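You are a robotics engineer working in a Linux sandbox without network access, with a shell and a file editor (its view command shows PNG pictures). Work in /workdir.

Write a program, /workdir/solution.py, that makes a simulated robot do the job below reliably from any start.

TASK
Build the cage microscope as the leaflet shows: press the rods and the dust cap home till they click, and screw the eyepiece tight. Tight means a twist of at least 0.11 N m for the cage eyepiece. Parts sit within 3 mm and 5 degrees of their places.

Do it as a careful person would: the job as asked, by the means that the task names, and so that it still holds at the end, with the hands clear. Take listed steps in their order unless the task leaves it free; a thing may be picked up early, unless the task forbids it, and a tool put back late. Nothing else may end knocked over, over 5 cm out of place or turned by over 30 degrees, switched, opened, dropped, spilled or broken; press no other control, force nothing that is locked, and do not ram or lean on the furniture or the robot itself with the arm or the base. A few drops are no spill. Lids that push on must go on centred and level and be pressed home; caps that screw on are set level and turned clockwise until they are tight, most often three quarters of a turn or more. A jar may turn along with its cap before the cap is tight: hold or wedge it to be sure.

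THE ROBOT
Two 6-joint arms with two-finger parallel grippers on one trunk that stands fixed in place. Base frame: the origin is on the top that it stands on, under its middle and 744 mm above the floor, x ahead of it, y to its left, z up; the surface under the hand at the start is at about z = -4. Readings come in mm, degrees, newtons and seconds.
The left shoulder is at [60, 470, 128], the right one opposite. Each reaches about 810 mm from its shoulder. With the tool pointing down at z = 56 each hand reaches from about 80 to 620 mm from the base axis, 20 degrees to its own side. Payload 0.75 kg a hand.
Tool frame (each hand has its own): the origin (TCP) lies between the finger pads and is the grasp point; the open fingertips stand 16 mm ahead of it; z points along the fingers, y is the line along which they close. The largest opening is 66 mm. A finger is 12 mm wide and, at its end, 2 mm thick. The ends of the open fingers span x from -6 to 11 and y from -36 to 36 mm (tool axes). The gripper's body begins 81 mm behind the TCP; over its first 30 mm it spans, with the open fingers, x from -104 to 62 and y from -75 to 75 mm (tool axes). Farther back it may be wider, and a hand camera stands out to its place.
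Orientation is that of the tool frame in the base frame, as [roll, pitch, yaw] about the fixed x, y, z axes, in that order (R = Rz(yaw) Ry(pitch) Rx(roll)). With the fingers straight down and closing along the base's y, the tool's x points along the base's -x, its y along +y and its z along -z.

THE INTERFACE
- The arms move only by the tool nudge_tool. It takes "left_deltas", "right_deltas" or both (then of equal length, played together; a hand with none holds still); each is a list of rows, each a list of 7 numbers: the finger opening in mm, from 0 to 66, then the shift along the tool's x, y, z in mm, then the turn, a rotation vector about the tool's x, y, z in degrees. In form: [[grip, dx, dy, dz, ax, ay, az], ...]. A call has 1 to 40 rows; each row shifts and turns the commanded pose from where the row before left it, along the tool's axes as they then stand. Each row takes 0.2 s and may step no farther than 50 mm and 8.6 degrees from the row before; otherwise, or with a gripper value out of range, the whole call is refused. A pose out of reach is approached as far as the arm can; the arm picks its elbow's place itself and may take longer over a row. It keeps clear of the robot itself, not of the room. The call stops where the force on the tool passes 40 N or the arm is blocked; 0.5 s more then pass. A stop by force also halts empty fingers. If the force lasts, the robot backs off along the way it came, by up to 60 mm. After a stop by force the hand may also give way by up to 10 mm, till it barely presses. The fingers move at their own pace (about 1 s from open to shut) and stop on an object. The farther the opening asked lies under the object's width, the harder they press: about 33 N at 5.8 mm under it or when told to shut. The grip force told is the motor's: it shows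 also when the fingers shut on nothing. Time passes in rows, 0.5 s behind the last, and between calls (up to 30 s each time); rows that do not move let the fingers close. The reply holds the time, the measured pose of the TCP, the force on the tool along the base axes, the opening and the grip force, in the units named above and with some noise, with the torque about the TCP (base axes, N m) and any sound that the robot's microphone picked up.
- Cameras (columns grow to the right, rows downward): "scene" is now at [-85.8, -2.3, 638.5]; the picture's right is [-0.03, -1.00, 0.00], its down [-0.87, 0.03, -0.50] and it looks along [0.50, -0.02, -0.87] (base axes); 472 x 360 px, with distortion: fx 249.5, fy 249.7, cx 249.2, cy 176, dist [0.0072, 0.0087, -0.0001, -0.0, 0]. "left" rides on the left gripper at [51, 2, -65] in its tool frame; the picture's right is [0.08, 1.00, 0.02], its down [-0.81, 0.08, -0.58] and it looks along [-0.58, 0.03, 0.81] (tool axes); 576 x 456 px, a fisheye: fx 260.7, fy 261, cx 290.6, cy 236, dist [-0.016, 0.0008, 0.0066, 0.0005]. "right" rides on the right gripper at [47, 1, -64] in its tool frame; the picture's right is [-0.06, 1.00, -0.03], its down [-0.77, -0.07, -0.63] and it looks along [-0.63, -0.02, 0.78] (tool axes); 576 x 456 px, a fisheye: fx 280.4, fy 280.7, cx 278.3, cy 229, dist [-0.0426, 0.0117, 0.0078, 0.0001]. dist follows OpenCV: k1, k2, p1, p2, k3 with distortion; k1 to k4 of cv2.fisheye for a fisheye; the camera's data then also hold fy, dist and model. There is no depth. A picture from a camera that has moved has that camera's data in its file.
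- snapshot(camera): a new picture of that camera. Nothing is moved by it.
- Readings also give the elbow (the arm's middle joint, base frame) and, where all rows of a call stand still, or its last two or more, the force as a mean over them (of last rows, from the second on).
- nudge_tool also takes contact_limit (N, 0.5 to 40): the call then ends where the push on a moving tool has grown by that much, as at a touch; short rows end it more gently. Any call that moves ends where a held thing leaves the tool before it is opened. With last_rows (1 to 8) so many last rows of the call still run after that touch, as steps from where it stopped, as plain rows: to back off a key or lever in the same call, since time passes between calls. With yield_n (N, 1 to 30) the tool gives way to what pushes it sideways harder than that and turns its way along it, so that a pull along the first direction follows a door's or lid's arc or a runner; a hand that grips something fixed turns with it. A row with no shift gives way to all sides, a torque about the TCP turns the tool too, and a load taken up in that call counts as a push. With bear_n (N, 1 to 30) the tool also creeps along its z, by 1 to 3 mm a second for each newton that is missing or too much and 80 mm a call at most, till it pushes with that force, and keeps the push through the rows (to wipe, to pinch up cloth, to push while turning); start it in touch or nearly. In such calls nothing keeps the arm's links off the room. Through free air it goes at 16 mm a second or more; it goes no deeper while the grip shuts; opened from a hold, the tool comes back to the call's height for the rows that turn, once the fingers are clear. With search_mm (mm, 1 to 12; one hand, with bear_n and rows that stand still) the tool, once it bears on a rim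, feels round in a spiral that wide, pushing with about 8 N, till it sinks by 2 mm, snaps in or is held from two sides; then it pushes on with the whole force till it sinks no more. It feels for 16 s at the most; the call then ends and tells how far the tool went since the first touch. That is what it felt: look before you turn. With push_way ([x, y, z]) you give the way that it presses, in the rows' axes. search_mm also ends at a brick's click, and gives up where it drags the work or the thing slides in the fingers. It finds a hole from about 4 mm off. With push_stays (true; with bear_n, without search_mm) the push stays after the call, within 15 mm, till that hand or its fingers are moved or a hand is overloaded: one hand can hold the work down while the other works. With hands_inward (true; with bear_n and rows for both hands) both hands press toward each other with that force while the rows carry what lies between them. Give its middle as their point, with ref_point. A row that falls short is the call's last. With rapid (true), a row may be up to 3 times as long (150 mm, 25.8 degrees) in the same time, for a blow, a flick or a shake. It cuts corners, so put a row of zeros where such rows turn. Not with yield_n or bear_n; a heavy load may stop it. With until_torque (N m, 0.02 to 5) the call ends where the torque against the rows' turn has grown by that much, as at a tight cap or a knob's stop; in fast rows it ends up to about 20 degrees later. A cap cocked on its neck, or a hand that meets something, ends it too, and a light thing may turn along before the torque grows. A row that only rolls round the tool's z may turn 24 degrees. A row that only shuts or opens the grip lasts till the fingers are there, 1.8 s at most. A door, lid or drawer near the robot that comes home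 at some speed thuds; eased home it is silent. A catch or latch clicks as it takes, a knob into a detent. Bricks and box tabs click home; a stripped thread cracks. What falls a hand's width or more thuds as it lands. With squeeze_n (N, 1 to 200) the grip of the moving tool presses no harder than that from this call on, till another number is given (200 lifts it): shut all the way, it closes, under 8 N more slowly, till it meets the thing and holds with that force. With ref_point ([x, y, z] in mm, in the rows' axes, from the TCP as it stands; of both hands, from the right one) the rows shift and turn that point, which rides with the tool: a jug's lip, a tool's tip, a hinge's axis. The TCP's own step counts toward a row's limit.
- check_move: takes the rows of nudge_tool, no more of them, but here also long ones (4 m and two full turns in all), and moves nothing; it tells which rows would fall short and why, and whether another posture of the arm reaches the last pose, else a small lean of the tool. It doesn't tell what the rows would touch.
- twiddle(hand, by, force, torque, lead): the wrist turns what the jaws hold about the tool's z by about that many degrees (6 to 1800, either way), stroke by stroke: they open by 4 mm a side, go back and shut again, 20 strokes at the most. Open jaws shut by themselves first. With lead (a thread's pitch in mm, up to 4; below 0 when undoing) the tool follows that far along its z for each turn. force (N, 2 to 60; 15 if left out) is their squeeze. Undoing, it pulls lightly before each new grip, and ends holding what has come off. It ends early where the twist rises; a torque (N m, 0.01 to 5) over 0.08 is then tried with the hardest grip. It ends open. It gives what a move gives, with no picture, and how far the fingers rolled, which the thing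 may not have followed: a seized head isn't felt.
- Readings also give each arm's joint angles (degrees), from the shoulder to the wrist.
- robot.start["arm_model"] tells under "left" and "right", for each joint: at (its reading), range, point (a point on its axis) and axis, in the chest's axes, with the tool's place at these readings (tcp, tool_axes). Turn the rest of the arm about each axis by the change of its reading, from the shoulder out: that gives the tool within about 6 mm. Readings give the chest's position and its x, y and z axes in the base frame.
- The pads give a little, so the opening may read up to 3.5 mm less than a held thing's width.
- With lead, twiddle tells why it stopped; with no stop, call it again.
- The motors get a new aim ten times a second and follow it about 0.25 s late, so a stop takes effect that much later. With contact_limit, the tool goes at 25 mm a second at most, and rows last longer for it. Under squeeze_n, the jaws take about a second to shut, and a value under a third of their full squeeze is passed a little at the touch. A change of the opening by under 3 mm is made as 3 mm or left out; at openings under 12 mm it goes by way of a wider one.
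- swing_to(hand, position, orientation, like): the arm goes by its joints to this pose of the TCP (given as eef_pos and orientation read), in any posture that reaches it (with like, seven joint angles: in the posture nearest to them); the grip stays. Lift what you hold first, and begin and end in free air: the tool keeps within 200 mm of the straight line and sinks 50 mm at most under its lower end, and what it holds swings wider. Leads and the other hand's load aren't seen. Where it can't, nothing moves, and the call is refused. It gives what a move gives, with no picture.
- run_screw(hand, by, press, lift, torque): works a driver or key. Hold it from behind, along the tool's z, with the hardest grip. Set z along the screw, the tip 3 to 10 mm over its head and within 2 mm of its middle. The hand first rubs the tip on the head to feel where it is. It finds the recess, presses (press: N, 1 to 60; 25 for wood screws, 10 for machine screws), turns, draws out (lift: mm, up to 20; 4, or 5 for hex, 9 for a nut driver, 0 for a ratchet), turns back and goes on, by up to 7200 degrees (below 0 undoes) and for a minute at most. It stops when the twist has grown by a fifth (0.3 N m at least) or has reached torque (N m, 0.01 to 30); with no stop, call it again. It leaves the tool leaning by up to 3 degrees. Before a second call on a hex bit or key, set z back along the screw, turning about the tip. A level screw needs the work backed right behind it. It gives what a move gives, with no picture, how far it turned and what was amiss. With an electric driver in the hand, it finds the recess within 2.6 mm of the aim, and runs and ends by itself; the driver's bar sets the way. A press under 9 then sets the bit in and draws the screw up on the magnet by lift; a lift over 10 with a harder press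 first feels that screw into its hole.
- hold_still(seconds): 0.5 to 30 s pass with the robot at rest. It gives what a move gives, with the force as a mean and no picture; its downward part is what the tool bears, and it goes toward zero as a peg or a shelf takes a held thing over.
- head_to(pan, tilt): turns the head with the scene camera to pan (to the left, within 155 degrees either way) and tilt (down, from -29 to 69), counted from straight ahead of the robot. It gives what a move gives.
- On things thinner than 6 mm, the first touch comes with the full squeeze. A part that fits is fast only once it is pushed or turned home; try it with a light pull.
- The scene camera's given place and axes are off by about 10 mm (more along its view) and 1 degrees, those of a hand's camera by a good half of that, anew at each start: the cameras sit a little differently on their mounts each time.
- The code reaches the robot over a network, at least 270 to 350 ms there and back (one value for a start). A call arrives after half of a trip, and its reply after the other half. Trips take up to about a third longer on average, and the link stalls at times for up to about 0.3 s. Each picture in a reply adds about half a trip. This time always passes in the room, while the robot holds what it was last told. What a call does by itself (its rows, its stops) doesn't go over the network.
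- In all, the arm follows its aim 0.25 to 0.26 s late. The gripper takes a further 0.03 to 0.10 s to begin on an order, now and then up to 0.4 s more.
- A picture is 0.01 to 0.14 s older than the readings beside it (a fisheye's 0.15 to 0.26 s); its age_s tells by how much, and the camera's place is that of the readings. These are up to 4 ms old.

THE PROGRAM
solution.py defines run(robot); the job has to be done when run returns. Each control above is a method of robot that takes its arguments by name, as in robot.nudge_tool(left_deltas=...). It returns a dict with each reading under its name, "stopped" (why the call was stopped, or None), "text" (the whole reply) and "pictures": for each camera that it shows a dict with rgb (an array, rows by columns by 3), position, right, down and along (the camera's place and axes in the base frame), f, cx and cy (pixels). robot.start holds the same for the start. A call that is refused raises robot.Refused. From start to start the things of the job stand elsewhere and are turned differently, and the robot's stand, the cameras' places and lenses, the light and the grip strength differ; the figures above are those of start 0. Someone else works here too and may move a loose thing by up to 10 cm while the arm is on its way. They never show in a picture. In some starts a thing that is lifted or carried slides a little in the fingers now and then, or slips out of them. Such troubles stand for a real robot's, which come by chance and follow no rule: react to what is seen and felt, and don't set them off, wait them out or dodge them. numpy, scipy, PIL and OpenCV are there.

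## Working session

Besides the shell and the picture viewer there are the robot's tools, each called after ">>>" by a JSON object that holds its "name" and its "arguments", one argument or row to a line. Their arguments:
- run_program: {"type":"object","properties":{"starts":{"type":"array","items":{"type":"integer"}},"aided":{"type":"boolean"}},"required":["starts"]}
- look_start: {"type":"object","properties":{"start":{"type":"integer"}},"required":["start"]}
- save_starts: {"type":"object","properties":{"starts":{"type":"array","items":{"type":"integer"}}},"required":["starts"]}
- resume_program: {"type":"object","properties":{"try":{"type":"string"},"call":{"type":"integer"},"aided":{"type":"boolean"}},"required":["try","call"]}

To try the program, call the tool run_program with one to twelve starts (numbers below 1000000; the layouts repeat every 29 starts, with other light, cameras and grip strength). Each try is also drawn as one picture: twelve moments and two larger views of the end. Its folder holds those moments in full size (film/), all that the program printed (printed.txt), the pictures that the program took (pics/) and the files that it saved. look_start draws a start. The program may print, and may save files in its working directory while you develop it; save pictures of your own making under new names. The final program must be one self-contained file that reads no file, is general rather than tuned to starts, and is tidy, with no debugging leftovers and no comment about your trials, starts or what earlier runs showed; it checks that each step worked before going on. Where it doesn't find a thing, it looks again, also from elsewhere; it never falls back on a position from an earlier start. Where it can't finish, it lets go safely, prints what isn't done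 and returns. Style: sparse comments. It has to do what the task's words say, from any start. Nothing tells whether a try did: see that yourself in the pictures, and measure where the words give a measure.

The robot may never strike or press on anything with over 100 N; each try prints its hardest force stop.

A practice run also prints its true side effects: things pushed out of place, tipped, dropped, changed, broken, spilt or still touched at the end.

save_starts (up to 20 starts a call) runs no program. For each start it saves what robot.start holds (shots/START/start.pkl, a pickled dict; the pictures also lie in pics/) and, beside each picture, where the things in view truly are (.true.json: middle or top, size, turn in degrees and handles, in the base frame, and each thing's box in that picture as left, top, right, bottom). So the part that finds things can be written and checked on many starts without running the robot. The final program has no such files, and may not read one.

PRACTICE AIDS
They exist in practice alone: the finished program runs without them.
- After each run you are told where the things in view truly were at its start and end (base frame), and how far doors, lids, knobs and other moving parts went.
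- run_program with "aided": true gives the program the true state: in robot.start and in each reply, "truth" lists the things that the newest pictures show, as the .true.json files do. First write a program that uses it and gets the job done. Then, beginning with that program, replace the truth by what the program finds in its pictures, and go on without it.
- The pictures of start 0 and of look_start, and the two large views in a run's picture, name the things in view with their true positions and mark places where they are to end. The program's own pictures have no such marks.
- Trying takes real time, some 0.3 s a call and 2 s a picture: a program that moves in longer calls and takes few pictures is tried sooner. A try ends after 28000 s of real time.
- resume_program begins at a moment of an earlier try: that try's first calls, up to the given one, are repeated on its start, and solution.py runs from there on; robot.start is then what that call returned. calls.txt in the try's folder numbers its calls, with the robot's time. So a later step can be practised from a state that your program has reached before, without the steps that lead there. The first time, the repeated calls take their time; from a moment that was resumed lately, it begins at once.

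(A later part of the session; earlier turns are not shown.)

```bash
cd /workdir && cat src/c_parts.py src/d_vision.py
```

```text
# ---------------------------------------------------------------- parts

def circle(x, y, radius, z, spacing):
    a = np.linspace(0, 2 * np.pi, int(max(8, 2 * np.pi * radius / spacing)), endpoint=False)
    return np.c_[x + radius * np.cos(a), y + radius * np.sin(a), z + 0 * a, -np.sin(a), np.cos(a), 0 * a]


def segment(a, b, spacing):
    way = np.subtract(b, a)
    n = int(norm(way) / spacing) + 1
    return np.c_[a + np.outer((np.arange(n) + .5) / n, way), np.tile(way / norm(way), (n, 1))]


class Shape:
    """Stacked solids (radius or half sides, bottom, top) with the rims of their bores (x, y, radius, z)."""

    def __init__(self, solids, bores=(), colour=None, face=-1):
        self.solids, self.bores, self.colour = solids, bores, colour
        self.outline, _, self.face = solids[face]
        self.height = solids[-1][2]
        self.radius = max(norm(size) for size, _, _ in solids)
        self.width = 2 * max(np.min(size) for size, _, _ in solids)
        self.period = 0 if np.isscalar(self.outline) else 90 if np.ptp(self.outline) == 0 else 180

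    def resting(self, tilt):
        """The pose in which it rests on the table: upright, on its side or upside down."""
        middle = Part.scale * self.height / 2
        return shift(z=Part.scale * self.width / 2 if tilt == 90 else middle) @ rot(y=tilt) @ shift(z=-middle)

    def edges(self, eye, spacing):
        """Points and directions of the edges and of the outline that is seen from `eye`."""
        lines = [circle(*bore, spacing) for bore in self.bores if bore[2] > .6 * spacing]
        for size, bottom, top in self.solids:
            levels = (bottom, top) if top - bottom > 2 else (top,)
            if np.isscalar(size):
                lines += [circle(0, 0, size, z, spacing) for z in levels]
                a = np.arctan2(eye[1], eye[0]) + np.arccos(size / max(size, norm(eye[:2]))) * np.array([-1, 1])
                corners = size * np.c_[np.cos(a), np.sin(a)]
            else:
                corners = CORNERS * size
                lines += [segment([*corners[i - 1], z], [*corners[i], z], spacing) for i in range(4) for z in levels]
            lines += [segment([*c, bottom], [*c, top], spacing) for c in corners if len(levels) > 1]
        return np.vstack(lines)

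    def hides(self, eye, points):
        way, hidden = eye - points + 1e-9, np.zeros(len(points), bool)
        for size, bottom, top in self.solids:
            half = np.broadcast_to(size, 2) - .05
            ends = (np.array([[*-half, bottom + .05], [*half, top - .05]])[:, None] - points) / way
            enter, leave = ends.min(0).max(1), ends.max(0).min(1)
            if np.isscalar(size):
                a, b = (way[:, :2] ** 2).sum(1), (way[:, :2] * points[:, :2]).sum(1)
                root = np.sqrt(np.maximum(b * b - a * ((points[:, :2] ** 2).sum(1) - half[0] ** 2), 0))
                enter, leave = np.maximum(enter, (-b - root) / a), np.minimum(leave, (-b + root) / a)
            hidden |= np.maximum(enter, 0) < np.minimum(leave, 1)
        return hidden

    def distance(self, points):
        gaps = []
        for size, bottom, top in self.solids:
            aside = norm(points[:, :2], axis=1, keepdims=True) if np.isscalar(size) else abs(points[:, :2])
            out = np.c_[aside - size, np.maximum(bottom - points[:, 2], points[:, 2] - top)]
            gaps.append(norm(np.maximum(out, 0), axis=1) + np.minimum(out.max(1), 0))
        return np.min(gaps, 0)


def rod_holes(radius, z):
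    return [(x, y, radius, z) for x, y in 20 * CORNERS]


# A top face's colour: ranges of the logarithms of brightness, red/green and blue/green, less the table's.
CORNERS = np.array([[1, 1], [-1, 1], [-1, -1], [1, -1]])
CELL = [(9.5, .4, 6), (12.5, 6, 17), (11.6, 17, 18)], [(0, 0, 8.9, 18)]
PALE, DARK = [(0, .9), (-.08, .09), (-.11, .09)], [(-2.5, -.18), (-.12, .14), (-.12, .14)]
SHAPES = {
    'base': Shape([((60, 60), 0, 24)], [(0, 0, 13.1, 24), *rod_holes(3.35, 24)], [(-.5, .5), (-.4, -.06), (.05, .3)]),
    'rod stand': Shape([((25, 87.5), 0, 28)], (), PALE),
    'lamp': Shape([(12.5, 0, 29.2)], [(0, 0, 9, 30)], [(-.3, .7), (-.08, .25), (-2, -.2)]),
    'plate': Shape([((27, 27), 0, 12)], [(0, 0, 10.1, 12), *rod_holes(3.5, 12)], DARK),
    'target cell': Shape(*CELL, PALE),
    'short tube': Shape([(18, 0, 20)], [(0, 0, 13.1, 20)], PALE),
    'objective': Shape(*CELL, [(-.8, .4), (.03, .3), (-.8, -.13)]),
    'long tube': Shape([(18, 0, 32)], [(0, 0, 13.1, 32)], [(-2, .2), (-2, -.25), (-1.2, -.12)]),
    'head plate': Shape([((27, 27), 0, 12), (14.5, 12, 17)], [(0, 0, 9.9, 17), *rod_holes(3.5, 12)],
                        [(-2, .3), (.6, 3), (-1.5, .8)], face=0),
    'eyepiece': Shape([(9.3, .4, 6), (14.8, 6, 29.4), (11.4, 29.4, 39)], (), DARK),
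    'dust cap': Shape([(15.5, 0, 13), (14.6, 13, 14)], (), [(-.5, .5), (.2, .9), (-1.5, -.25)]),
    'rod': Shape([(3, 2, 126), (1.8, 126, 128)], (), PALE),
}


class Part:
    """A thing with its pose on the table or, while it has a holder, in that arm's tool frame."""

    scale = 1.

    def __init__(self, name, local, holder=None):
        self.name, self.shape, self.local, self.holder = name, SHAPES[name], local, holder

    def pose(self, picture=None):
        return self.holder.pose(picture and picture.q) @ self.local if self.holder else self.local

    def place(self, T):
        self.local = inv(self.holder.pose()) @ T if self.holder else T

    def frame(self, picture=None):
        return self.pose(picture) * [self.scale, self.scale, self.scale, 1]

    def at(self, z):
        return apply(self.frame(), [0, 0, z])

    def middle(self):
        return self.at(self.shape.height / 2)

    def tilt(self):
        return np.degrees(np.arccos(np.clip(self.pose()[2, 2], -1, 1)))

    def distance(self, points):
        return self.shape.distance(apply(inv(self.frame()), points)) * self.scale


# Sections of a finger: tool z, from x, to x, and its inner and outer face beyond half the opening.
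FINGER = np.array([[14.5, -1.2, 9.4, -.15, -.15], [-26, -15.1, 17.5, 3.55, 17.5], [-40, -21, 23, 4.8, 24],
                   [-48, -24, 31, 5.5, 27], [-60, -28, 32, 6.5, 31], [-81, -22, 18, 8, 31]])
HOUSING = [((-32, 25), (-73, 73), (-114, -81)), ((-104, -50), (-24, 24), (-135, -97)),
           ((25, 60), (-14, 14), (-88, -62)), ((-35, 28), (-32, 32), (-230, -114))]
PAD = np.array([3.5, 0, 11])


def finger_pieces(opening):
    """Convex pieces of both fingers, each by the corners of two sections."""
    corners = np.array([[(x, opening / 2 + y, s[0]) for x in s[1:3] for y in s[3:]] for s in FINGER])
    return [np.vstack(corners[i:i + 2]) * [1, side, 1] for i in range(len(FINGER) - 1) for side in (1, -1)]


@functools.cache
def gripper(opening):
    """Points on the gripper's surface."""
    points = [segment(piece[i], piece[i + 4], 3)[:, :3] for piece in finger_pieces(opening) for i in range(4)]
    points += [piece[:4] + [0, 0, 1] for piece in finger_pieces(opening)[:2]]
    for box in HOUSING:
        block = grid(*[np.linspace(a, b, int((b - a) / 9) + 2) for a, b in box]).reshape(-1, 3)
        points.append(block[(block[:, :, None] == box).any((1, 2))])
    return np.vstack(points)


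def tool_at(point, turn, lean):
    """The tool's pose with its pads at the point, the fingers leaning from straight down toward `turn`."""
    return shift(*point) @ rot(z=turn) @ rot(y=180 - lean) @ shift(*-PAD)


class Fingertips:
    """The outline of the open fingers' ends, as their own camera sees it."""

    height = 0

    def edges(self, eye, spacing):
        return np.vstack([segment(tip[a], tip[b], spacing) for tip in finger_pieces(OPEN)[:2]
                          for a, b in ((0, 2), (0, 4), (3, 7))])

    def hides(self, eye, points):
        return np.zeros(len(points), bool)


SHAPES['fingertips'] = Fingertips()


# ---------------------------------------------------------------- pictures

BENCH = grid(np.arange(-20, 650, 2.), np.arange(-630, 630, 2.))


class Picture:
    """A fisheye picture of a hand camera."""

    def __init__(self, arm, data):
        self.arm, self.q, self.opening = arm, arm.q.copy(), arm.opening
        self.f, self.centre = np.array([data['f'], data['fy']]), np.array([data['cx'], data['cy']])
        self.lens = np.r_[data['dist'][::-1], 1]
        self.image = cv2.GaussianBlur(data['rgb'].astype(np.float32), (0, 0), .7)
        self.prepare()

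    def prepare(self):
        """Masks the fingers and the lens's dark corners, and relates the colours to the table's."""
        lit = np.argwhere(self.image.max(2) > 45)[:, ::-1].astype(np.int32)
        clear = cv2.fillConvexPoly(np.zeros(self.image.shape[:2], np.float32), cv2.convexHull(lit), 1)
        for piece in finger_pieces(self.opening):
            cv2.fillConvexPoly(clear, cv2.convexHull(self.project(piece, inv(self.arm.eye())).astype(np.int32)), 0)
        self.clear = cv2.erode(clear, np.ones((5, 5)), borderValue=0)
        tint = np.log(self.image + 8) @ np.float32([[1 / 3, 1, 0], [1 / 3, -1, -1], [1 / 3, 0, 1]])
        pixels, weight = self.cover(BENCH[::5, ::5], 0)
        if weight.any():
            tint -= [np.quantile(c, .5, weights=weight, method='inverted_cdf') for c in cv2.split(sample(tint, pixels))]
        field, strength = edge_field(self.image)
        self.tint, self.field = tint, field / (strength + 2.5 ** 2) * self.clear[..., None]

    def cover(self, places, z):
        """The pixels of a level grid of places, and how well each is seen."""
        points = np.dstack([places, np.full(places.shape[:2], z)])
        pixels, way = self.project(points), self.pose()[:3, 3] - points
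        detail = np.clip(way[..., 2] / norm(way, axis=2) ** 3 * self.f[0] ** 2, 0, 1)
        return pixels, (sample(self.clear, pixels) * detail).astype(np.float32)

    def pose(self):
        return self.arm.pose(self.q) @ self.arm.eye()

    def project(self, points, T=None):
        P = apply(inv(self.pose()) if T is None else T, points)
        r = np.hypot(P[..., 0], P[..., 1]) + 1e-9
        angle = np.minimum(np.arctan2(r, P[..., 2]), 1.5)
        return P[..., :2] * (angle * np.polyval(self.lens, angle ** 2) / r)[..., None] * self.f + self.centre

    def outline(self, part, others=()):
        """The part's edge points that should show, their pixels and the normals there."""
        camera, frame = self.pose(), part.frame(self)
        T = inv(camera) @ frame
        eye = inv(T)[:3, 3]
        lines = part.shape.edges(eye, 3 * norm(eye - [0, 0, part.shape.height / 2]) / self.f[0])
        lines = lines[sample(self.clear, self.project(lines[None, :, :3], T))[0] > 0]
        for other in {part, *others}:
            back = inv(other.frame(self))
            lines = lines[~other.shape.hides(apply(back, camera[:3, 3]), apply(back @ frame, lines[:, :3]))]
        pixels = self.project(lines[:, :3], T)
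        along = self.project(lines[:, :3] + .05 * lines[:, 3:], T) - pixels
        return lines[:, :3], pixels, along[:, ::-1] * [1, -1] / (norm(along, axis=1, keepdims=True) + 1e-12)

    def support(self, part, moves, others=()):
        """How many of the part's edge points lie along edges after each of the moves, and of how many."""
        points, _, normals = self.outline(part, others)
        moved = apply(part.frame(self), points) @ moves[:, :3, :3].transpose(0, 2, 1) + moves[:, None, :3, 3]
        x, y = normals.T
        return (sample(self.field, self.project(moved)) * np.c_[x * x - y * y, 2 * x * y]).sum((1, 2)), len(points)

    def match(self, part, reach, others=()):
        """Pairs the part's edge points with the picture's edges up to `reach` pixels from them."""
        points, pixels, normals = self.outline(part, others)
        steps = np.arange(-reach - .75, reach + .76, .25)
        across = pixels[:, None] + normals[:, None] * steps[:, None]
        profile = sum(sample(self.image, across + k * normals[:, None, ::-1] * [1, -1], cv2.INTER_CUBIC)
                      for k in (-1, 0, 1)) / 3
        slope = norm(profile[:, 4:] - profile[:, :-4], axis=2)
        before, here, after, steps = slope[:, :-2], slope[:, 1:-1], slope[:, 2:], steps[3:-3]
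        peaks = (here >= before) & (here > after)
        best = np.arange(len(points)), np.argmax(peaks * np.sqrt(here) * np.exp(-(steps / reach) ** 2), 1)
        bend = np.minimum(before + after - 2 * here, -1e-6)
        offset = (steps + np.clip((before - after) / bend / 8, -.2, .2))[best]
        weights = (peaks * here ** 2 / (here ** 2 + 6 ** 2))[best]
        return Match(self, part, points, pixels + normals * offset[:, None], normals, weights)


class Match(namedtuple('Match', 'picture part points pixels normals weights')):
    def misses(self):
        seen = self.picture.project(apply(self.part.frame(self.picture), self.points))
        return ((seen - self.pixels) * self.normals).sum(1)


def sample(image, pixels, mode=cv2.INTER_LINEAR):
    if not pixels.size:
        return np.zeros(pixels.shape[:2] + image.shape[2:])
    return cv2.remap(image, pixels.astype(np.float32), None, mode)


def improve(assign, x, spread, matches, noise):
    """A robust least-squares step for the unknowns x, which `assign` puts into effect."""
    def misses(x):
        assign(x * spread)
        return np.concatenate([m.misses() for m in matches]) / noise

    miss, step = misses(x), 0 * x
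    J = np.array([misses(x + 1e-3 * e) - miss for e in np.eye(len(x))]).T / 1e-3
    trust = np.concatenate([m.weights for m in matches])
    for slack in (3, 2, 1.5, 1, 1, 1):
        weighted = J.T * trust / (1 + ((miss + J @ step) / slack) ** 2) ** 1.5
        step = -np.linalg.solve(weighted @ J + np.eye(len(x)), weighted @ miss + x)
    assign((x + step) * spread)
    return x + step


def edge_field(image):
    """Edge directions as doubled angles, so that edges of either sign add up and clutter cancels."""
    dy, dx = (np.atleast_3d(cv2.Scharr(image, cv2.CV_32F, *order, scale=1 / 32)) for order in ((0, 1), (1, 0)))
    field = np.dstack([(dx * dx - dy * dy).sum(2), (2 * dx * dy).sum(2)])
    return field, (dx * dx + dy * dy).sum(2, keepdims=True)


def spot(pictures, shape, places=BENCH, count=1):
    """The likeliest poses of a shape that stands on the table, by its top face's edges and colour."""
    cell, scale = places[1, 0, 0] - places[0, 0, 0], Part.scale
    total, seen = 0, .12 + .04 * len(pictures)
    for picture in pictures:
        pixels, weight = picture.cover(places, shape.face * scale)
        field, strength = edge_field(sample(picture.image, pixels))
        low, high = np.transpose(shape.colour)
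        alike = sample(cv2.inRange(picture.tint, low, high), pixels) / np.float32(255)
        total = total + np.dstack([field / (strength + 3 ** 2), alike]) * weight[..., None]
        seen = seen + weight
    *field, alike = cv2.split(total / seen[..., None])
    steps = cell * np.arange(-int(shape.radius / cell) - 6, int(shape.radius / cell) + 7)
    turns = np.arange(0, shape.period or 1, np.degrees(1.5 * cell / shape.radius))
    scores = []
    for turn in turns:
        xy = grid(steps, steps) @ rot(z=turn)[:2, :2] / scale
        outside = (abs(xy) - shape.outline).max(2) if shape.period else norm(xy, axis=2) - shape.outline
        beyond = np.max([outside] + [r - norm(xy - [x, y], axis=2) for x, y, r, _ in shape.bores], 0)
        face = cv2.GaussianBlur(np.clip(.5 - beyond / cell, 0, 1).astype(np.float32), (0, 0), .6)
        rim, strength = edge_field(face)
        edges = sum(cv2.filter2D(f, -1, k / strength.sum()) for f, k in zip(field, cv2.split(rim)))
        inner, outer = beyond < -.5, abs(outside - 6) < 2.5
        colour = cv2.filter2D(alike, -1, inner / inner.sum() - .6 * outer / outer.sum())
        scores.append(np.maximum(edges + .15, 0) * (colour + .1))
    score, found = np.max(scores, 0), []
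    for _ in range(count):
        i = np.unravel_index(score.argmax(), score.shape)
        found.append((score[i], shift(*places[i]) @ rot(z=turns[np.argmax([s[i] for s in scores])])))
        score[norm(places - places[i], axis=2) < shape.width] = 0
    return found


def support(pictures, part, others=(), moves=np.eye(4)[None]):
    hits, counts = zip(*(picture.support(part, moves, others) for picture in pictures))
    return sum(hits) / (sum(counts) + 10)


def hunt(pictures, part, moves, others=()):
    """Moves the part by whichever of the moves the pictures bear out best."""
    scores = support(pictures, part, others, moves)
    part.place(moves[scores.argmax()] @ part.pose())
    return scores.max()


def shifts(*axes):
    return np.array([shift(*v) for v in grid(*axes).reshape(-1, len(axes))])


def fit(pictures, part, spread, others=(), reaches=(4, 2.5, 1.5), pivot=None):
    """Fits the part's pose to the edges, within the spread of its shift and turn along the table's axes."""
    T, x = part.pose(), np.zeros(6)
    pivot = part.middle() if pivot is None else pivot
    for reach in reaches:
        matches = [picture.match(member, reach, others) for picture in pictures
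                   for member in {part, *others} if part in (member, member.holder)]
        x = improve(lambda by: part.place(displaced(T, pivot, by)), x, np.array(spread), matches, reach / 3)
    return support(pictures, part, others)[0]


def best_views(pictures, place, count=5):
    return sorted(pictures, key=lambda p: -p.cover(place[:2] + 15 * CORNERS[None], 15)[1].sum())[:count]


def standing(pictures, name, places, count):
    for score, T in spot(pictures, SHAPES[name], places, count):
        part = Part(name, T)
        yield np.sqrt(max(score, 0)) * fit(best_views(pictures, T[:3, 3]), part, [3, 3, 0, 0, 0, 4]), part


def lying(pictures, name, places, count):
    shape = SHAPES[name]
    blob = Shape([(.25 * (shape.width + shape.height), 0, shape.radius)], (), shape.colour)
    moves = shifts(*[np.arange(-8, 9, 2)] * 2)
    for score, T in spot(pictures, blob, places, count):
        views, side = best_views(pictures, T[:3, 3]), shape.resting(90)
        parts = sorted((Part(name, T @ rot(z=turn) @ side) for turn in range(0, 360, 15)),
                       key=lambda part: -hunt(views, part, moves))
        for part in parts[:4]:
            yield np.sqrt(max(score, 0)) * fit(views, part, [3, 3, 0, 0, 0, 8]), part
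```

```bash
cd /workdir && cat src/e_survey.py src/f_plan.py
```

```text
# ---------------------------------------------------------------- calibration

def finger_picture(pictures):
    """The open fingers before a blank ground, since nothing else is dark in all of the pictures."""
    picture = copy.copy(pictures[0])
    picture.image = np.minimum(np.max([p.image for p in pictures], 0), 150)
    picture.clear = np.ones_like(picture.clear)
    return picture


def find_fingers(arm, pictures):
    def assign(x):
        arm.errors[11:] = x

    picture, tips, x = finger_picture(pictures), Part('fingertips', np.eye(4), arm), np.zeros(6)
    tips.scale = 1
    for reach in (40, 25, 12, 6, 3):
        match = picture.match(tips, reach)
        x = improve(assign, x, Arm.SPREAD[11:], [match], reach / 2)
    for picture in pictures:
        picture.prepare()
    return match


def sightings(pictures, name):
    """Where a part shows in the single pictures, tied to the place that most of them agree on."""
    top = np.array([0, 0, SHAPES[name].face])
    found = [(picture, *spot([picture], SHAPES[name], BENCH[::2, ::2] if name == 'base' else BENCH)[0])
             for picture in pictures]
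    found = [(picture, score, T, picture.project(apply(T, top))) for picture, score, T in found if score > .15]
    if len(found) < 3:
        return []
    part = Part(name, max((f[2] for f in found), key=lambda T: sum(
        score / (1 + (norm(picture.project(apply(T, top)) - pixel) / 40) ** 2) for picture, score, _, pixel in found)))
    return [Match(picture, part, np.array([top, top]), pixel, np.eye(2), np.full(2, 2 * score))
            for picture, score, _, pixel in found]


def adjust(arms, parts, matches, noise, scale_spread):
    """Fits the arms' errors, the parts' places and their common scale to what the pictures show."""
    poses, scale = [part.local for part in parts], Part.scale

    def assign(x):
        for arm, errors in zip(arms, np.split(x[:len(known)], len(arms))):
            arm.errors = errors
        for part, T, (dx, dy, turn) in zip(parts, poses, x[len(known):-1].reshape(-1, 3)):
            part.local = displaced(T, T[:3, 3], [dx, dy, 0, 0, 0, turn])
        Part.scale = scale + x[-1]

    known = np.concatenate([arm.errors / Arm.SPREAD for arm in arms])
    spread = np.r_[np.tile(Arm.SPREAD, len(arms)), [50, 50, 5] * len(parts), scale_spread]
    improve(assign, np.r_[known, np.zeros(3 * len(parts) + 1)], spread, matches, noise)


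def identify(pictures, names, known=(), places=BENCH):
    """Finds the named parts, the clearest first and never two in one place."""
    options, wanted, found = [], list(names), []
    for name in set(names):
        options += (lying if name == 'eyepiece' else standing)(pictures, name, places, 4)
    for score, part in sorted(options, key=lambda option: -option[0]):
        apart = all(other.distance(part.middle()[None])[0] > 3 for other in [*known, *found])
        if part.name in wanted and score > .15 and apart:
            wanted.remove(part.name)
            found.append(part)
    return found


def calibrate(arms, pictures, names):
    """Finds the arms' errors together with the parts that serve as landmarks."""
    tips = [find_fingers(arm, [p for p in pictures if p.arm is arm]) for arm in arms]
    seen = [m for name in ('base', 'lamp', 'dust cap', 'head plate', 'long tube') for m in sightings(pictures, name)]
    for noise in (25, 12, 6, 3, 1.5):
        adjust(arms, list(dict.fromkeys(m.part for m in seen)), seen + tips, noise, 0)
    for reaches in ((5, 3), (2.5, 1.5)):
        parts = identify(pictures, names)
        for reach in reaches:
            matches = [picture.match(part, reach, parts) for picture in pictures for part in parts]
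            adjust(arms, parts, [m for m in matches if len(m.points) > 4] + tips, reach / 3, .05)
    return parts


def fit_rod(pictures, rod, others, most=5):
    foot, tilts = rod.at(11), np.arange(-most, most + .1, .5)
    hunt(pictures, rod, np.array([displaced(np.eye(4), foot, [0, 0, 0, a, b, 0]) for a in tilts for b in tilts]), others)
    return fit(pictures, rod, [.4, .4, .5, 1, 1, 0], others, (2, 1.5), foot)


ROOM = grid(np.arange(-160, 800, 8.), np.arange(-760, 760, 8.), np.arange(0, 400, 8.))


def free_room(pictures, parts):
    """Distances from whatever is neither a known part nor air through which the bare table was seen."""
    votes = 0
    for picture in pictures:
        smooth = edge_field(cv2.GaussianBlur(picture.image, (0, 0), 1))[1][..., 0] < 3.5 ** 2
        plain = cv2.inRange(picture.tint, (-.5, -.05, -.05), (.25, .05, .05)) * smooth * picture.clear / 255
        plain = cv2.morphologyEx(plain, cv2.MORPH_OPEN, np.ones((9, 9)))
        votes = votes + np.array([sample(plain, picture.project(sheet)) for sheet in ROOM])
    solid, floor = np.minimum.accumulate(votes < 1.5, 2), ROOM[:, :, 1].reshape(-1, 3)
    solid[np.min([part.distance(floor) for part in parts], 0).reshape(solid.shape[:2]) < 28] = False
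    return 8 * ndimage.distance_transform_edt(~ndimage.minimum_filter(solid, (3, 3, 1))).astype(np.float32) - 4
# ---------------------------------------------------------------- planning

# How high over a part's bottom the fingers end, how far short of its axis, and the tool's leans by preference.
GRIPS = {
    'lamp': (16, 0, (0, 15, 30, 45)),
    'rod': (112, 0, (0, 12, 24, 36)),
    'plate': (3, 0, (0, 15, 30, 42)),
    'target cell': (9, 0, (42, 48, 36)),
    'short tube': (7, 1.5, (52, 56, 48)),
    'objective': (9, 0, (42, 36, 30, 48)),
    'long tube': (20, 1, (45, 52, 30, 15, 0)),
    'head plate': (3, 0, (0, 15, 30, 42)),
    'eyepiece': (14, 0, (0,)),
    'dust cap': (4, 0, (0, 15, 30, 45)),
}
Plan = namedtuple('Plan', 'cost arm grasp start goal')
NO_PLAN = Plan(np.inf, None, None, None, None)


def upright_grasps(name, leans=None):
    """Poses of the tool in the frame of a part that stays upright."""
    height, short, usual = GRIPS[name]
    tools = [tool_at([-short, 0, 0], 0, lean) for lean in leans or usual]
    return [shift(z=height * Part.scale - apply(T, gripper(OPEN))[:, 2].min()) @ T for T in tools]


def turning_grasps(shape, lean):
    """Poses of the tool at about this angle to a part's axis, from which the part can be tipped."""
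    height = Part.scale * max(shape.height / 2 - 2, shape.height - 25)
    return [tool_at([0, 0, height], 0, side * (lean + more)) for more in (0, -6, 6) for side in (-1, 1)]


def jaws(part, spare):
    return min(OPEN, round(part.shape.width * Part.scale + spare))


class Bench:
    """The arms, what is known of the things on the table, and moves that keep clear of them."""

    def __init__(self, robot):
        self.robot, self.arms = robot, [Arm(robot, 'left'), Arm(robot, 'right')]
        self.arms[0].other, self.arms[1].other = self.arms[::-1]
        self.parts, self.room = [], np.full(ROOM.shape[:3], 99.)

    def gaps(self, points, ignored=()):
        """The least distances of the points from the known parts, from the table and from anything else."""
        low, high = points.min(0), points.max(0)
        near = [part for part in self.parts if part not in ignored and part.holder not in self.arms and
                norm(part.middle() - np.clip(part.middle(), low, high)) < part.shape.radius + part.shape.height / 2 + 30]
        unknown = ndimage.map_coordinates(self.room, (points - ROOM[0, 0, 0]).T / 8, order=1, mode='nearest')
        return np.array([part.distance(points).min() for part in near] + [low[2]]), unknown.min()

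    def risk(self, arm, T, opening, ignored=()):
        if not arm.reaches(T, 2) or not arm.reaches(shift(z=30) @ T):
            return np.inf
        known, unknown = self.gaps(apply(T, gripper(opening)), ignored)
        q = arm.solve(T)
        strain = np.exp(-np.minimum(q - LOW, HIGH - q) / [5, 5, 15, 5, 10, 5]).sum() + (abs(q[3]) / 150) ** 2
        return np.inf if known.min() < .3 else 4 * np.exp(-known / 5).sum() + 8 * np.exp(-unknown / 10) + 2 * strain

    def best_turn(self, arm, part, T, grasp, spare, rise=0):
        """Of the part's equivalent poses at T, the one that suits this grasp best."""
        step = 180 if abs(T[2, 2]) < .5 else part.shape.period or 15
        poses = [T @ rot(z=turn) for turn in range(0, 360, step)]
        return min(((self.risk(arm, U @ grasp, jaws(part, spare), [part]), U) for U in poses
                    if arm.reaches(shift(z=rise) @ U @ grasp)), key=lambda option: option[0], default=(np.inf, T))

    def plans(self, part, start, goal, grasps, rise=0):
        for arm in self.arms:
            for rank, grasp in enumerate(grasps):
                taking, first = self.best_turn(arm, part, start, grasp, 16)
                if taking < np.inf:
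                    setting, last = self.best_turn(arm, part, goal, grasp, 3, rise)
                    yield Plan(taking + setting + .3 * rank, arm, grasp, first, last)

    def plan(self, *arguments):
        return min(self.plans(*arguments), key=lambda plan: plan.cost, default=NO_PLAN)

    def open_places(self, part):
        """Places on the table with room around them, the roomiest and most central first."""
        places = grid(np.arange(120, 520, 10.), np.arange(-400, 400, 10.), [8.]).reshape(-1, 3)
        room = ndimage.map_coordinates(self.room, (places - ROOM[0, 0, 0]).T / 8, order=1)
        room = np.min([room] + [other.distance(places) for other in self.parts if other is not part], 0)
        worth = np.where(room > part.shape.radius + 12, np.minimum(room, 70) - .15 * abs(places[:, 1]), -np.inf)
        while worth.max() > -np.inf:
            place = places[worth.argmax()]
            worth[norm(places - place, axis=1) < 45] = -np.inf
            yield shift(*place[:2])

    def load(self, arm):
        """Points on the gripper and on what it holds."""
        held = [apply(part.local, Part.scale * part.shape.edges(np.ones(3), 6)[:, :3])
                for part in self.parts if part.holder is arm]
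        return np.vstack([gripper(round(max(arm.opening, arm.grip))), *held])

    def travel(self, arm, T):
        """Rises, crosses and sinks to a pose, by the lowest way that keeps well clear of everything."""
        load, ways = self.load(arm), []

        def raised(U, floor):
            U = shift(z=max(0, floor - apply(U, load)[:, 2].min())) @ U
            wrist = apply(U, [0, 0, -HAND]) - arm.mount()[:3, 3]
            beyond = 1 - np.sqrt(max((UPPER + FORE - 2) ** 2 - wrist[2] ** 2, 0)) / norm(wrist[:2])
            return shift(*-max(beyond, 0) * wrist[:2]) @ U

        for floor, detour in [(0, 0), (70, 0), (120, 0), (175, 0), (220, 0), (200, 1), (250, 1)]:
            first, last = raised(arm.pose(), floor), raised(T, floor)
            middle = [raised(tool_at([300, 220 * arm.sign, 0], -45 * arm.sign, 10), floor)] * detour
            stops = [np.clip(arm.solve(U), LOW, HIGH) for U in (first, *middle, last)]
            across = [q for a, b in zip(stops, stops[1:])
                      for q in np.linspace(a, b, int((abs(b - a) / [3, 3, 4, 8, 8, 8]).max()) + 2)[1:]]
            legs = [arm.line(first, 20), across, arm.line(T, 20, last)]
            gaps = [self.gaps(apply(arm.pose(q), load)) for leg in legs for q in leg]
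            risk = sum(np.exp(-known.min() / 7) + .3 * np.exp(-unknown / 10) for known, unknown in gaps)
            ways.append((risk + .0002 * floor + .05 * detour, legs))
        for leg in min(ways, key=lambda way: way[0])[1]:
            if abs(leg[-1] - arm.q).max() > .3:
                arm.follow(leg)
        arm.swing(arm.q)

    def park(self, arm):
        T = tool_at([330, 470 * arm.sign, 260], 0, 0)
        if norm((T - arm.pose())[:3, 3]) > 40:
            self.travel(arm, T)
```

```bash
cd /workdir && cat src/g_job.py exp/dev.py exp/e8.py tools/build.py
```

```text
# ---------------------------------------------------------------- the job

# Where the right hand surveys the table from: pads' x, y, z, turn and lean. The left one mirrors it.
VIEWS = [(330, -470, 260, 0, 0), (430, -300, 250, 20, 10), (420, -100, 240, 60, 25), (290, -130, 260, 0, 0),
         (330, -150, 230, -80, 22), (170, -210, 250, 160, 0), (200, -200, 230, -10, 35), (250, -380, 230, 90, 35),
         (420, -330, 240, 140, 35)]

# The leaflet's order: each part, its seat over the base's bottom, and the height at which it begins to engage.
Step = namedtuple('Step', 'name seat entry')
STEPS = [Step('lamp', (0, 0, 14), 24), *[Step('rod', (x, y, 9), 24) for x, y in 20 * CORNERS],
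         Step('plate', (0, 0, 44), 137), Step('target cell', (0, 0, 50), 56), Step('short tube', (0, 0, 56), 68),
         Step('plate', (0, 0, 76), 137), Step('objective', (0, 0, 82), 88), Step('long tube', (0, 0, 88), 100),
         Step('head plate', (0, 0, 120), 137), Step('eyepiece', (0, 0, 131), 137), Step('dust cap', (0, 0, 160), 170)]
NESTED = 'target cell', 'short tube', 'objective', 'long tube', 'eyepiece', 'dust cap'
CLICKING = 'rod', 'dust cap'


class Job(Bench):
    def __init__(self, robot):
        super().__init__(robot)
        self.base, self.built = None, []

    def survey(self):
        pictures = []
        for arm in self.arms:
            self.park(arm.other)
            arm.grip = OPEN
            for x, y, z, turn, lean in VIEWS:
                self.travel(arm, tool_at([x, -y * arm.sign, z], -turn * arm.sign, lean))
                pictures.append(arm.snapshot())
        return pictures

    def begin(self):
        for arm in self.arms:
            arm.swing(arm.solve(tool_at([330, 470 * arm.sign, 260], 0, 0)))
        pictures = self.survey()
        self.parts = calibrate(self.arms, pictures, ['base', 'rod stand'] + [s.name for s in STEPS if s.name != 'rod'])
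        self.room = free_room(pictures, self.parts)
        self.base, stand = self.named('base')[0], self.named('rod stand')[0]
        for y in (-67.5, -22.5, 22.5, 67.5):
            rod = Part('rod', shift(0, y * Part.scale, 5 * Part.scale), stand)
            fit_rod(best_views(pictures, rod.middle(), 8), rod, self.parts)
            self.parts.append(rod)

    def named(self, name):
        return [part for part in self.parts if part.name == name]

    def seat(self, step):
        return self.base.pose() @ shift(*Part.scale * np.array(step.seat))

    def rise(self, step):
        top = max(part.at(part.shape.height)[2] for part in self.parts if self.base in (part, part.holder))
        return (step.entry * Part.scale + 25 if step.name == 'rod' else top + 15) - self.seat(step)[2, 3]

    def take(self, part, plan):
        arm = plan.arm
        self.park(arm.other)
        part.place(plan.start)
        arm.grip = OPEN
        self.travel(arm, shift(z=25) @ part.pose() @ plan.grasp @ shift(z=-35))
        picture = arm.snapshot()
        if part.name == 'rod':
            score = fit([picture], part, [.5, .5, .5, .7, .7, 0], self.parts, pivot=part.at(11))
        else:
            score = fit([picture], part, [1.5, 1.5, .4, 0, 0, 2], self.parts)
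        T = part.pose() @ plan.grasp
        arm.grip = jaws(part, 16)
        arm.hover(T, PAD, 1.2)
        part.holder, part.local = arm, inv(arm.pose()) @ part.pose()
        arm.set_grip(0)
        part.local[1, 3] -= apply(part.local @ plan.grasp, PAD)[1]
        arm.move(shift(z=35) @ T, 6)

    def let_go(self, arm, part, holder=None, rise=40):
        arm.swing(arm.q)
        T = part.pose()
        arm.set_grip(jaws(part, 3))
        part.holder = holder
        part.place(T)
        arm.move(shift(z=rise) @ arm.pose(), 5)

    def in_hand(self, arm, part, pictures):
        return fit(pictures, part, [.7, .7, .5, 1.5, 1.5, 1.5], self.parts, (6, 4, 2.5, 1.5), apply(arm.pose(), PAD))

    def set_down(self, part, plan):
        arm = plan.arm
        self.travel(arm, shift(z=20) @ plan.goal @ inv(part.local))
        self.in_hand(arm, part, [arm.snapshot()])
        arm.move(shift(z=-1.5) @ plan.goal @ inv(part.local), 3)
        self.let_go(arm, part)

    def fetch(self, step):
        while True:
            loose = [part for part in self.named(step.name) if part.holder is not self.base]
            onward = self.seat(step), upright_grasps(step.name), self.rise(step)
            plans = [(self.plan(p, p.pose(), *onward), p) for p in loose if p.tilt() < 45]
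            plan, part = min(plans, key=lambda o: o[0].cost, default=(NO_PLAN, loose[0]))
            if plan.cost < np.inf:
                self.take(part, plan)
                return part, plan
            plan = self.staging(part, onward)
            self.take(part, plan)
            self.set_down(part, plan)

    def staging(self, part, onward):
        """A move to an open place that brings the part nearer to a pose from which it can be built in."""
        tilt, places = 90 * round(part.tilt() / 90), list(itertools.islice(self.open_places(part), 12))
        for after in dict.fromkeys([max(tilt - 90, 0), tilt]):
            grasps = turning_grasps(part.shape, (tilt + after) / 2) if tilt else upright_grasps(part.name, (0, 15, 30, 45))
            options = []
            for place, turn in itertools.product(places, range(0, 360, 60 if after == 90 else 360)):
                T = place @ rot(z=turn) @ part.shape.resting(after)
                first = self.plan(part, part.pose(), T, grasps)
                if first.cost < np.inf:
                    then = (place, turning_grasps(part.shape, after - 45)) if after else onward
                    options.append((first.cost + self.plan(part, T, *then).cost, first))
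                if sum(cost < np.inf for cost, _ in options) == 4:
                    break
            cost, plan = min(options, key=lambda option: option[0], default=(np.inf, None))
            if cost < np.inf:
                return plan
        raise Trouble(f'the {part.name} cannot be reached')

    def insert(self, step, part, plan):
        arm, seat = plan.arm, inv(self.base.pose()) @ plan.goal
        entry = (step.entry - step.seat[2]) * Part.scale
        if step.name in NESTED:
            seat[:2, 3] = self.built[-1].local[:2, 3]

        def tool(height):
            return shift(z=height) @ self.base.pose() @ seat @ inv(part.local)

        def height():
            return (part.pose() - self.base.pose() @ seat)[2, 3]

        pictures = [arm.snapshot()]
        self.travel(arm, tool(self.rise(step)))
        for attempt in range(12):
            pictures.append(arm.snapshot())
            fit(pictures[-1:], self.base, [1.5, 1.5, .7, .15, .15, 1], self.parts)
            self.in_hand(arm, part, pictures)
            if height() > entry + 35:
                arm.move(tool(height() - 5), 3)
                arm.move(tool(entry + 18), 5)
                pictures.append(arm.snapshot())
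                fit(pictures[-1:], self.base, [1.5, 1.5, .7, .15, .15, 1], self.parts)
                self.in_hand(arm, part, pictures)
            T = shift(*.6 * attempt ** .5 * rot(z=137 * attempt)[:2, 0]) @ tool(entry + 2.5)
            foot = part.local[:3, 3]
            arm.hover(T, foot, .55)
            arm.sink(foot, apply(T, foot) - [0, 0, 7], .25)
            if entry - 3.5 < height() < entry - 1:
                arm.glide(np.array([0, 0, -2.5]))
            if height() < entry - 3:
                break
            arm.move(tool(entry + 18), 4)
            pictures = []
        else:
            raise Trouble(f'the {part.name} does not go in')
        arm.heard = ''
        arm.move(tool(-1.5), 3)
        if step.name in CLICKING:
            while 'snap' not in arm.heard and height() > -5:
                arm.bear(5)
        self.let_go(arm, part, self.base, max(40, self.rise(step) - 10))
        part.local = seat
        fit([arm.snapshot()], part, [.5, .5, 2, 1, 1, 1], self.parts)
        self.built.append(part)
import pickle, time, traceback, os, sys, base64, zlib
np.set_printoptions(suppress=True,precision=2,linewidth=200)
LONG={'base':'cage base','lamp':'lamp puck','plate':'cage plate','target cell':'target cell','short tube':'short spacer tube','objective':'objective cell','long tube':'long spacer tube','head plate':'head plate','eyepiece':'cage eyepiece','dust cap':'dust cap','rod stand':'rod stand','rod':'cage rod'}
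class Log:
    def __init__(s, robot):
        global LOG; LOG=s
        s.r=robot; s.start=robot.start; s.Refused=robot.Refused; s.n=0; s.last=robot.start; s.t0=time.time()
        s.f=open('log.pkl','wb'); s.txt=open('dev.txt','w'); s.dump('start',{},robot.start)
    def dump(s,name,kw,rep):
        rep=dict(rep)
        rep['pictures']={c:{**p,'rgb':cv2.imencode('.png',p['rgb'])[1]} for c,p in rep.get('pictures',{}).items()}
        pickle.dump((s.n,name,kw,rep),s.f); s.f.flush()
    def note(s,tag,**kw): pickle.dump((s.n,'note:'+tag,kw,{}),s.f); s.f.flush()
    def __getattr__(s,name):
        def call(**kw):
            rep=getattr(s.r,name)(**kw); s.n+=1; s.last=rep; s.dump(name,kw,rep)
            odd={k:v for k,v in rep.items() if v and not k.startswith(('left','right','chest','head','time','text','pictures','truth','stops so'))} if 0 else {k:v for k,v in rep.items() if not k.startswith(('left','right','chest','head','time','text','pictures','truth','stops so','taken')) and v is not None}
            if odd: say('   !',name,odd)
            return rep
        return call
def say(*a): print(f'[{LOG.n}]',*[round(float(v),2) if isinstance(v,(float,np.floating)) else v for v in a],file=LOG.txt,flush=True)
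def state(job):
    idx=lambda h: None if h is None else h.side if h in job.arms else job.parts.index(h)
    return dict(built=[job.parts.index(p) for p in job.built],scale=Part.scale,parts=[(p.name,p.local.copy(),idx(p.holder)) for p in job.parts],arms=[{k:copy.deepcopy(v) for k,v in vars(a).items() if k not in('robot','other','reply')} for a in job.arms])
def restore(job,st,robot):
    Part.scale=st['scale']; job.robot=robot; job.arms=[Arm.__new__(Arm),Arm.__new__(Arm)]
    for a,o,d in zip(job.arms,job.arms[::-1],st['arms']): vars(a).update(copy.deepcopy(d),robot=robot,other=o)
    job.parts=[Part(n,T.copy()) for n,T,_ in st['parts']]
    for p,(_,_,h) in zip(job.parts,st['parts']): p.holder=None if h is None else job.arms[h=='right'] if isinstance(h,str) else job.parts[h]
    job.built=[job.parts[i] for i in st.get('built',[])]
    for a in job.arms: a.heard=''
    if job.named('base'): job.base=job.named('base')[0]
    if 'room' in st: job.room=st['room'].astype(np.float32)
def mark(job,tag):
    LOG.note('mark',what=tag,state={**state(job),'room':np.clip(job.room,-4,120).astype(np.int8)}); say('==== mark',tag,'real',round(time.time()-LOG.t0))
def true_of(part):
    c=[t for t in LOG.last.get('truth',[]) if t['name']==LONG[part.name]]
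    if not c: return None
    t=min(c,key=lambda t:norm(t['centre']-part.middle())); return t['centre'],t['yaw'],t['tilt']
def wrapm(cls,name):
    def deco(f):
        old=getattr(cls,name) if isinstance(cls,type) else globals()[name]
        new=lambda *a,**k: f(old,*a,**k)
        setattr(cls,name,new) if isinstance(cls,type) else globals().__setitem__(name,new)
    return deco
JOB=None
@wrapm(Arm,'snapshot')
def _(old,arm):
    LOG.note('snap',what=sys._getframe(2).f_code.co_name,state=state(JOB)); p=old(arm); p.n=LOG.n; return p
@wrapm(None,'fit')
def _(old,pictures,part,*a,**k):
    T=part.pose(); r=old(pictures,part,*a,**k)
    if JOB.base and part in JOB.parts:
        LOG.note('fit',pic=pictures[-1].n,part=JOB.parts.index(part),state=state(JOB))
        say('fit',part.name,'held' if part.holder in JOB.arms else '',r,(part.pose()-T)[:3,3],turn_of(part.pose()@inv(T)))
    return r
def held(arm):
    return [(p.name,(inv(JOB.base.pose())@p.pose())[:3,3]/Part.scale,true_of(p)) for p in JOB.parts if p.holder is arm]
@wrapm(Arm,'hover')
def _(old,arm,T,point,*a,**k):
    n=LOG.n; r=old(arm,T,point,*a,**k); say('hover',apply(arm.pose(),point)-apply(T,point),turn_of(arm.pose()@inv(T)),LOG.n-n); return r
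for m in ('sink','move','glide','bear'):
    @wrapm(Arm,m)
    def _(old,arm,*a,m=m,**k):
        r=old(arm,*a,**k)
        if sys._getframe(2).f_code.co_name in('insert','engage','press','screw','lower'): say(' ',m,*sum(held(arm),()),arm.force)
        return r
@wrapm(Job,'take')
def _(old,job,part,plan):
    say('take',part.name,plan.arm.side,'cost',plan.cost,'lean',round(np.degrees(np.arctan2(plan.grasp[0,2],-plan.grasp[2,2]))),plan.arm.solve(plan.start@plan.grasp).round(),plan.arm.solve(plan.goal@plan.grasp).round(),'to',plan.goal[:3,3].round())
    r=old(job,part,plan); say('opening',plan.arm.opening,'width',part.shape.width*Part.scale); return r
def dev_job(robot):
    global JOB
    robot=Log(robot)
    if 'RESUME' in globals():
        n,st=pickle.loads(zlib.decompress(base64.b64decode(RESUME))); JOB=Job.__new__(Job); restore(JOB,st,robot); robot.n=n
    else: JOB=Job(robot)
    return JOB
def run(robot):
    job=dev_job(robot)
    if 'FROM' not in globals(): job.begin()
    try:
        for i,step in list(enumerate(STEPS))[int(globals().get('FROM',0)):12]:
            mark(job,i); part,plan=job.fetch(step); job.insert(step,part,plan); say('done',part.local[:3,3]/Part.scale,true_of(part),true_of(job.base))
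        mark(job,i+1)
    except Exception: say(traceback.format_exc())
import sys,glob,pickle,zlib,base64
def text(extra=()):
    return ''.join(open(f).read().rstrip('\n')+'\n\n\n' for f in sorted(glob.glob('/workdir/src/*.py'))+['/workdir/exp/%s.py'%e for e in extra]).rstrip('\n')+'\n'
if __name__=='__main__':
    t=text([a for a in sys.argv[1:] if '@' not in a])
    for a in sys.argv[1:]:
        if '@' in a:
            from lg import load
            run,tag=a.split('@'); n,st=[(n,kw['state']) for n,name,kw,r in load(run) if name=='note:mark' and str(kw['what'])==tag][0]
            t+='RESUME=%r\nFROM=%r\n'%(base64.b64encode(zlib.compress(pickle.dumps((n,st)))),tag); print('resume at call',n)
    open('/workdir/solution.py','w').write(t)
```

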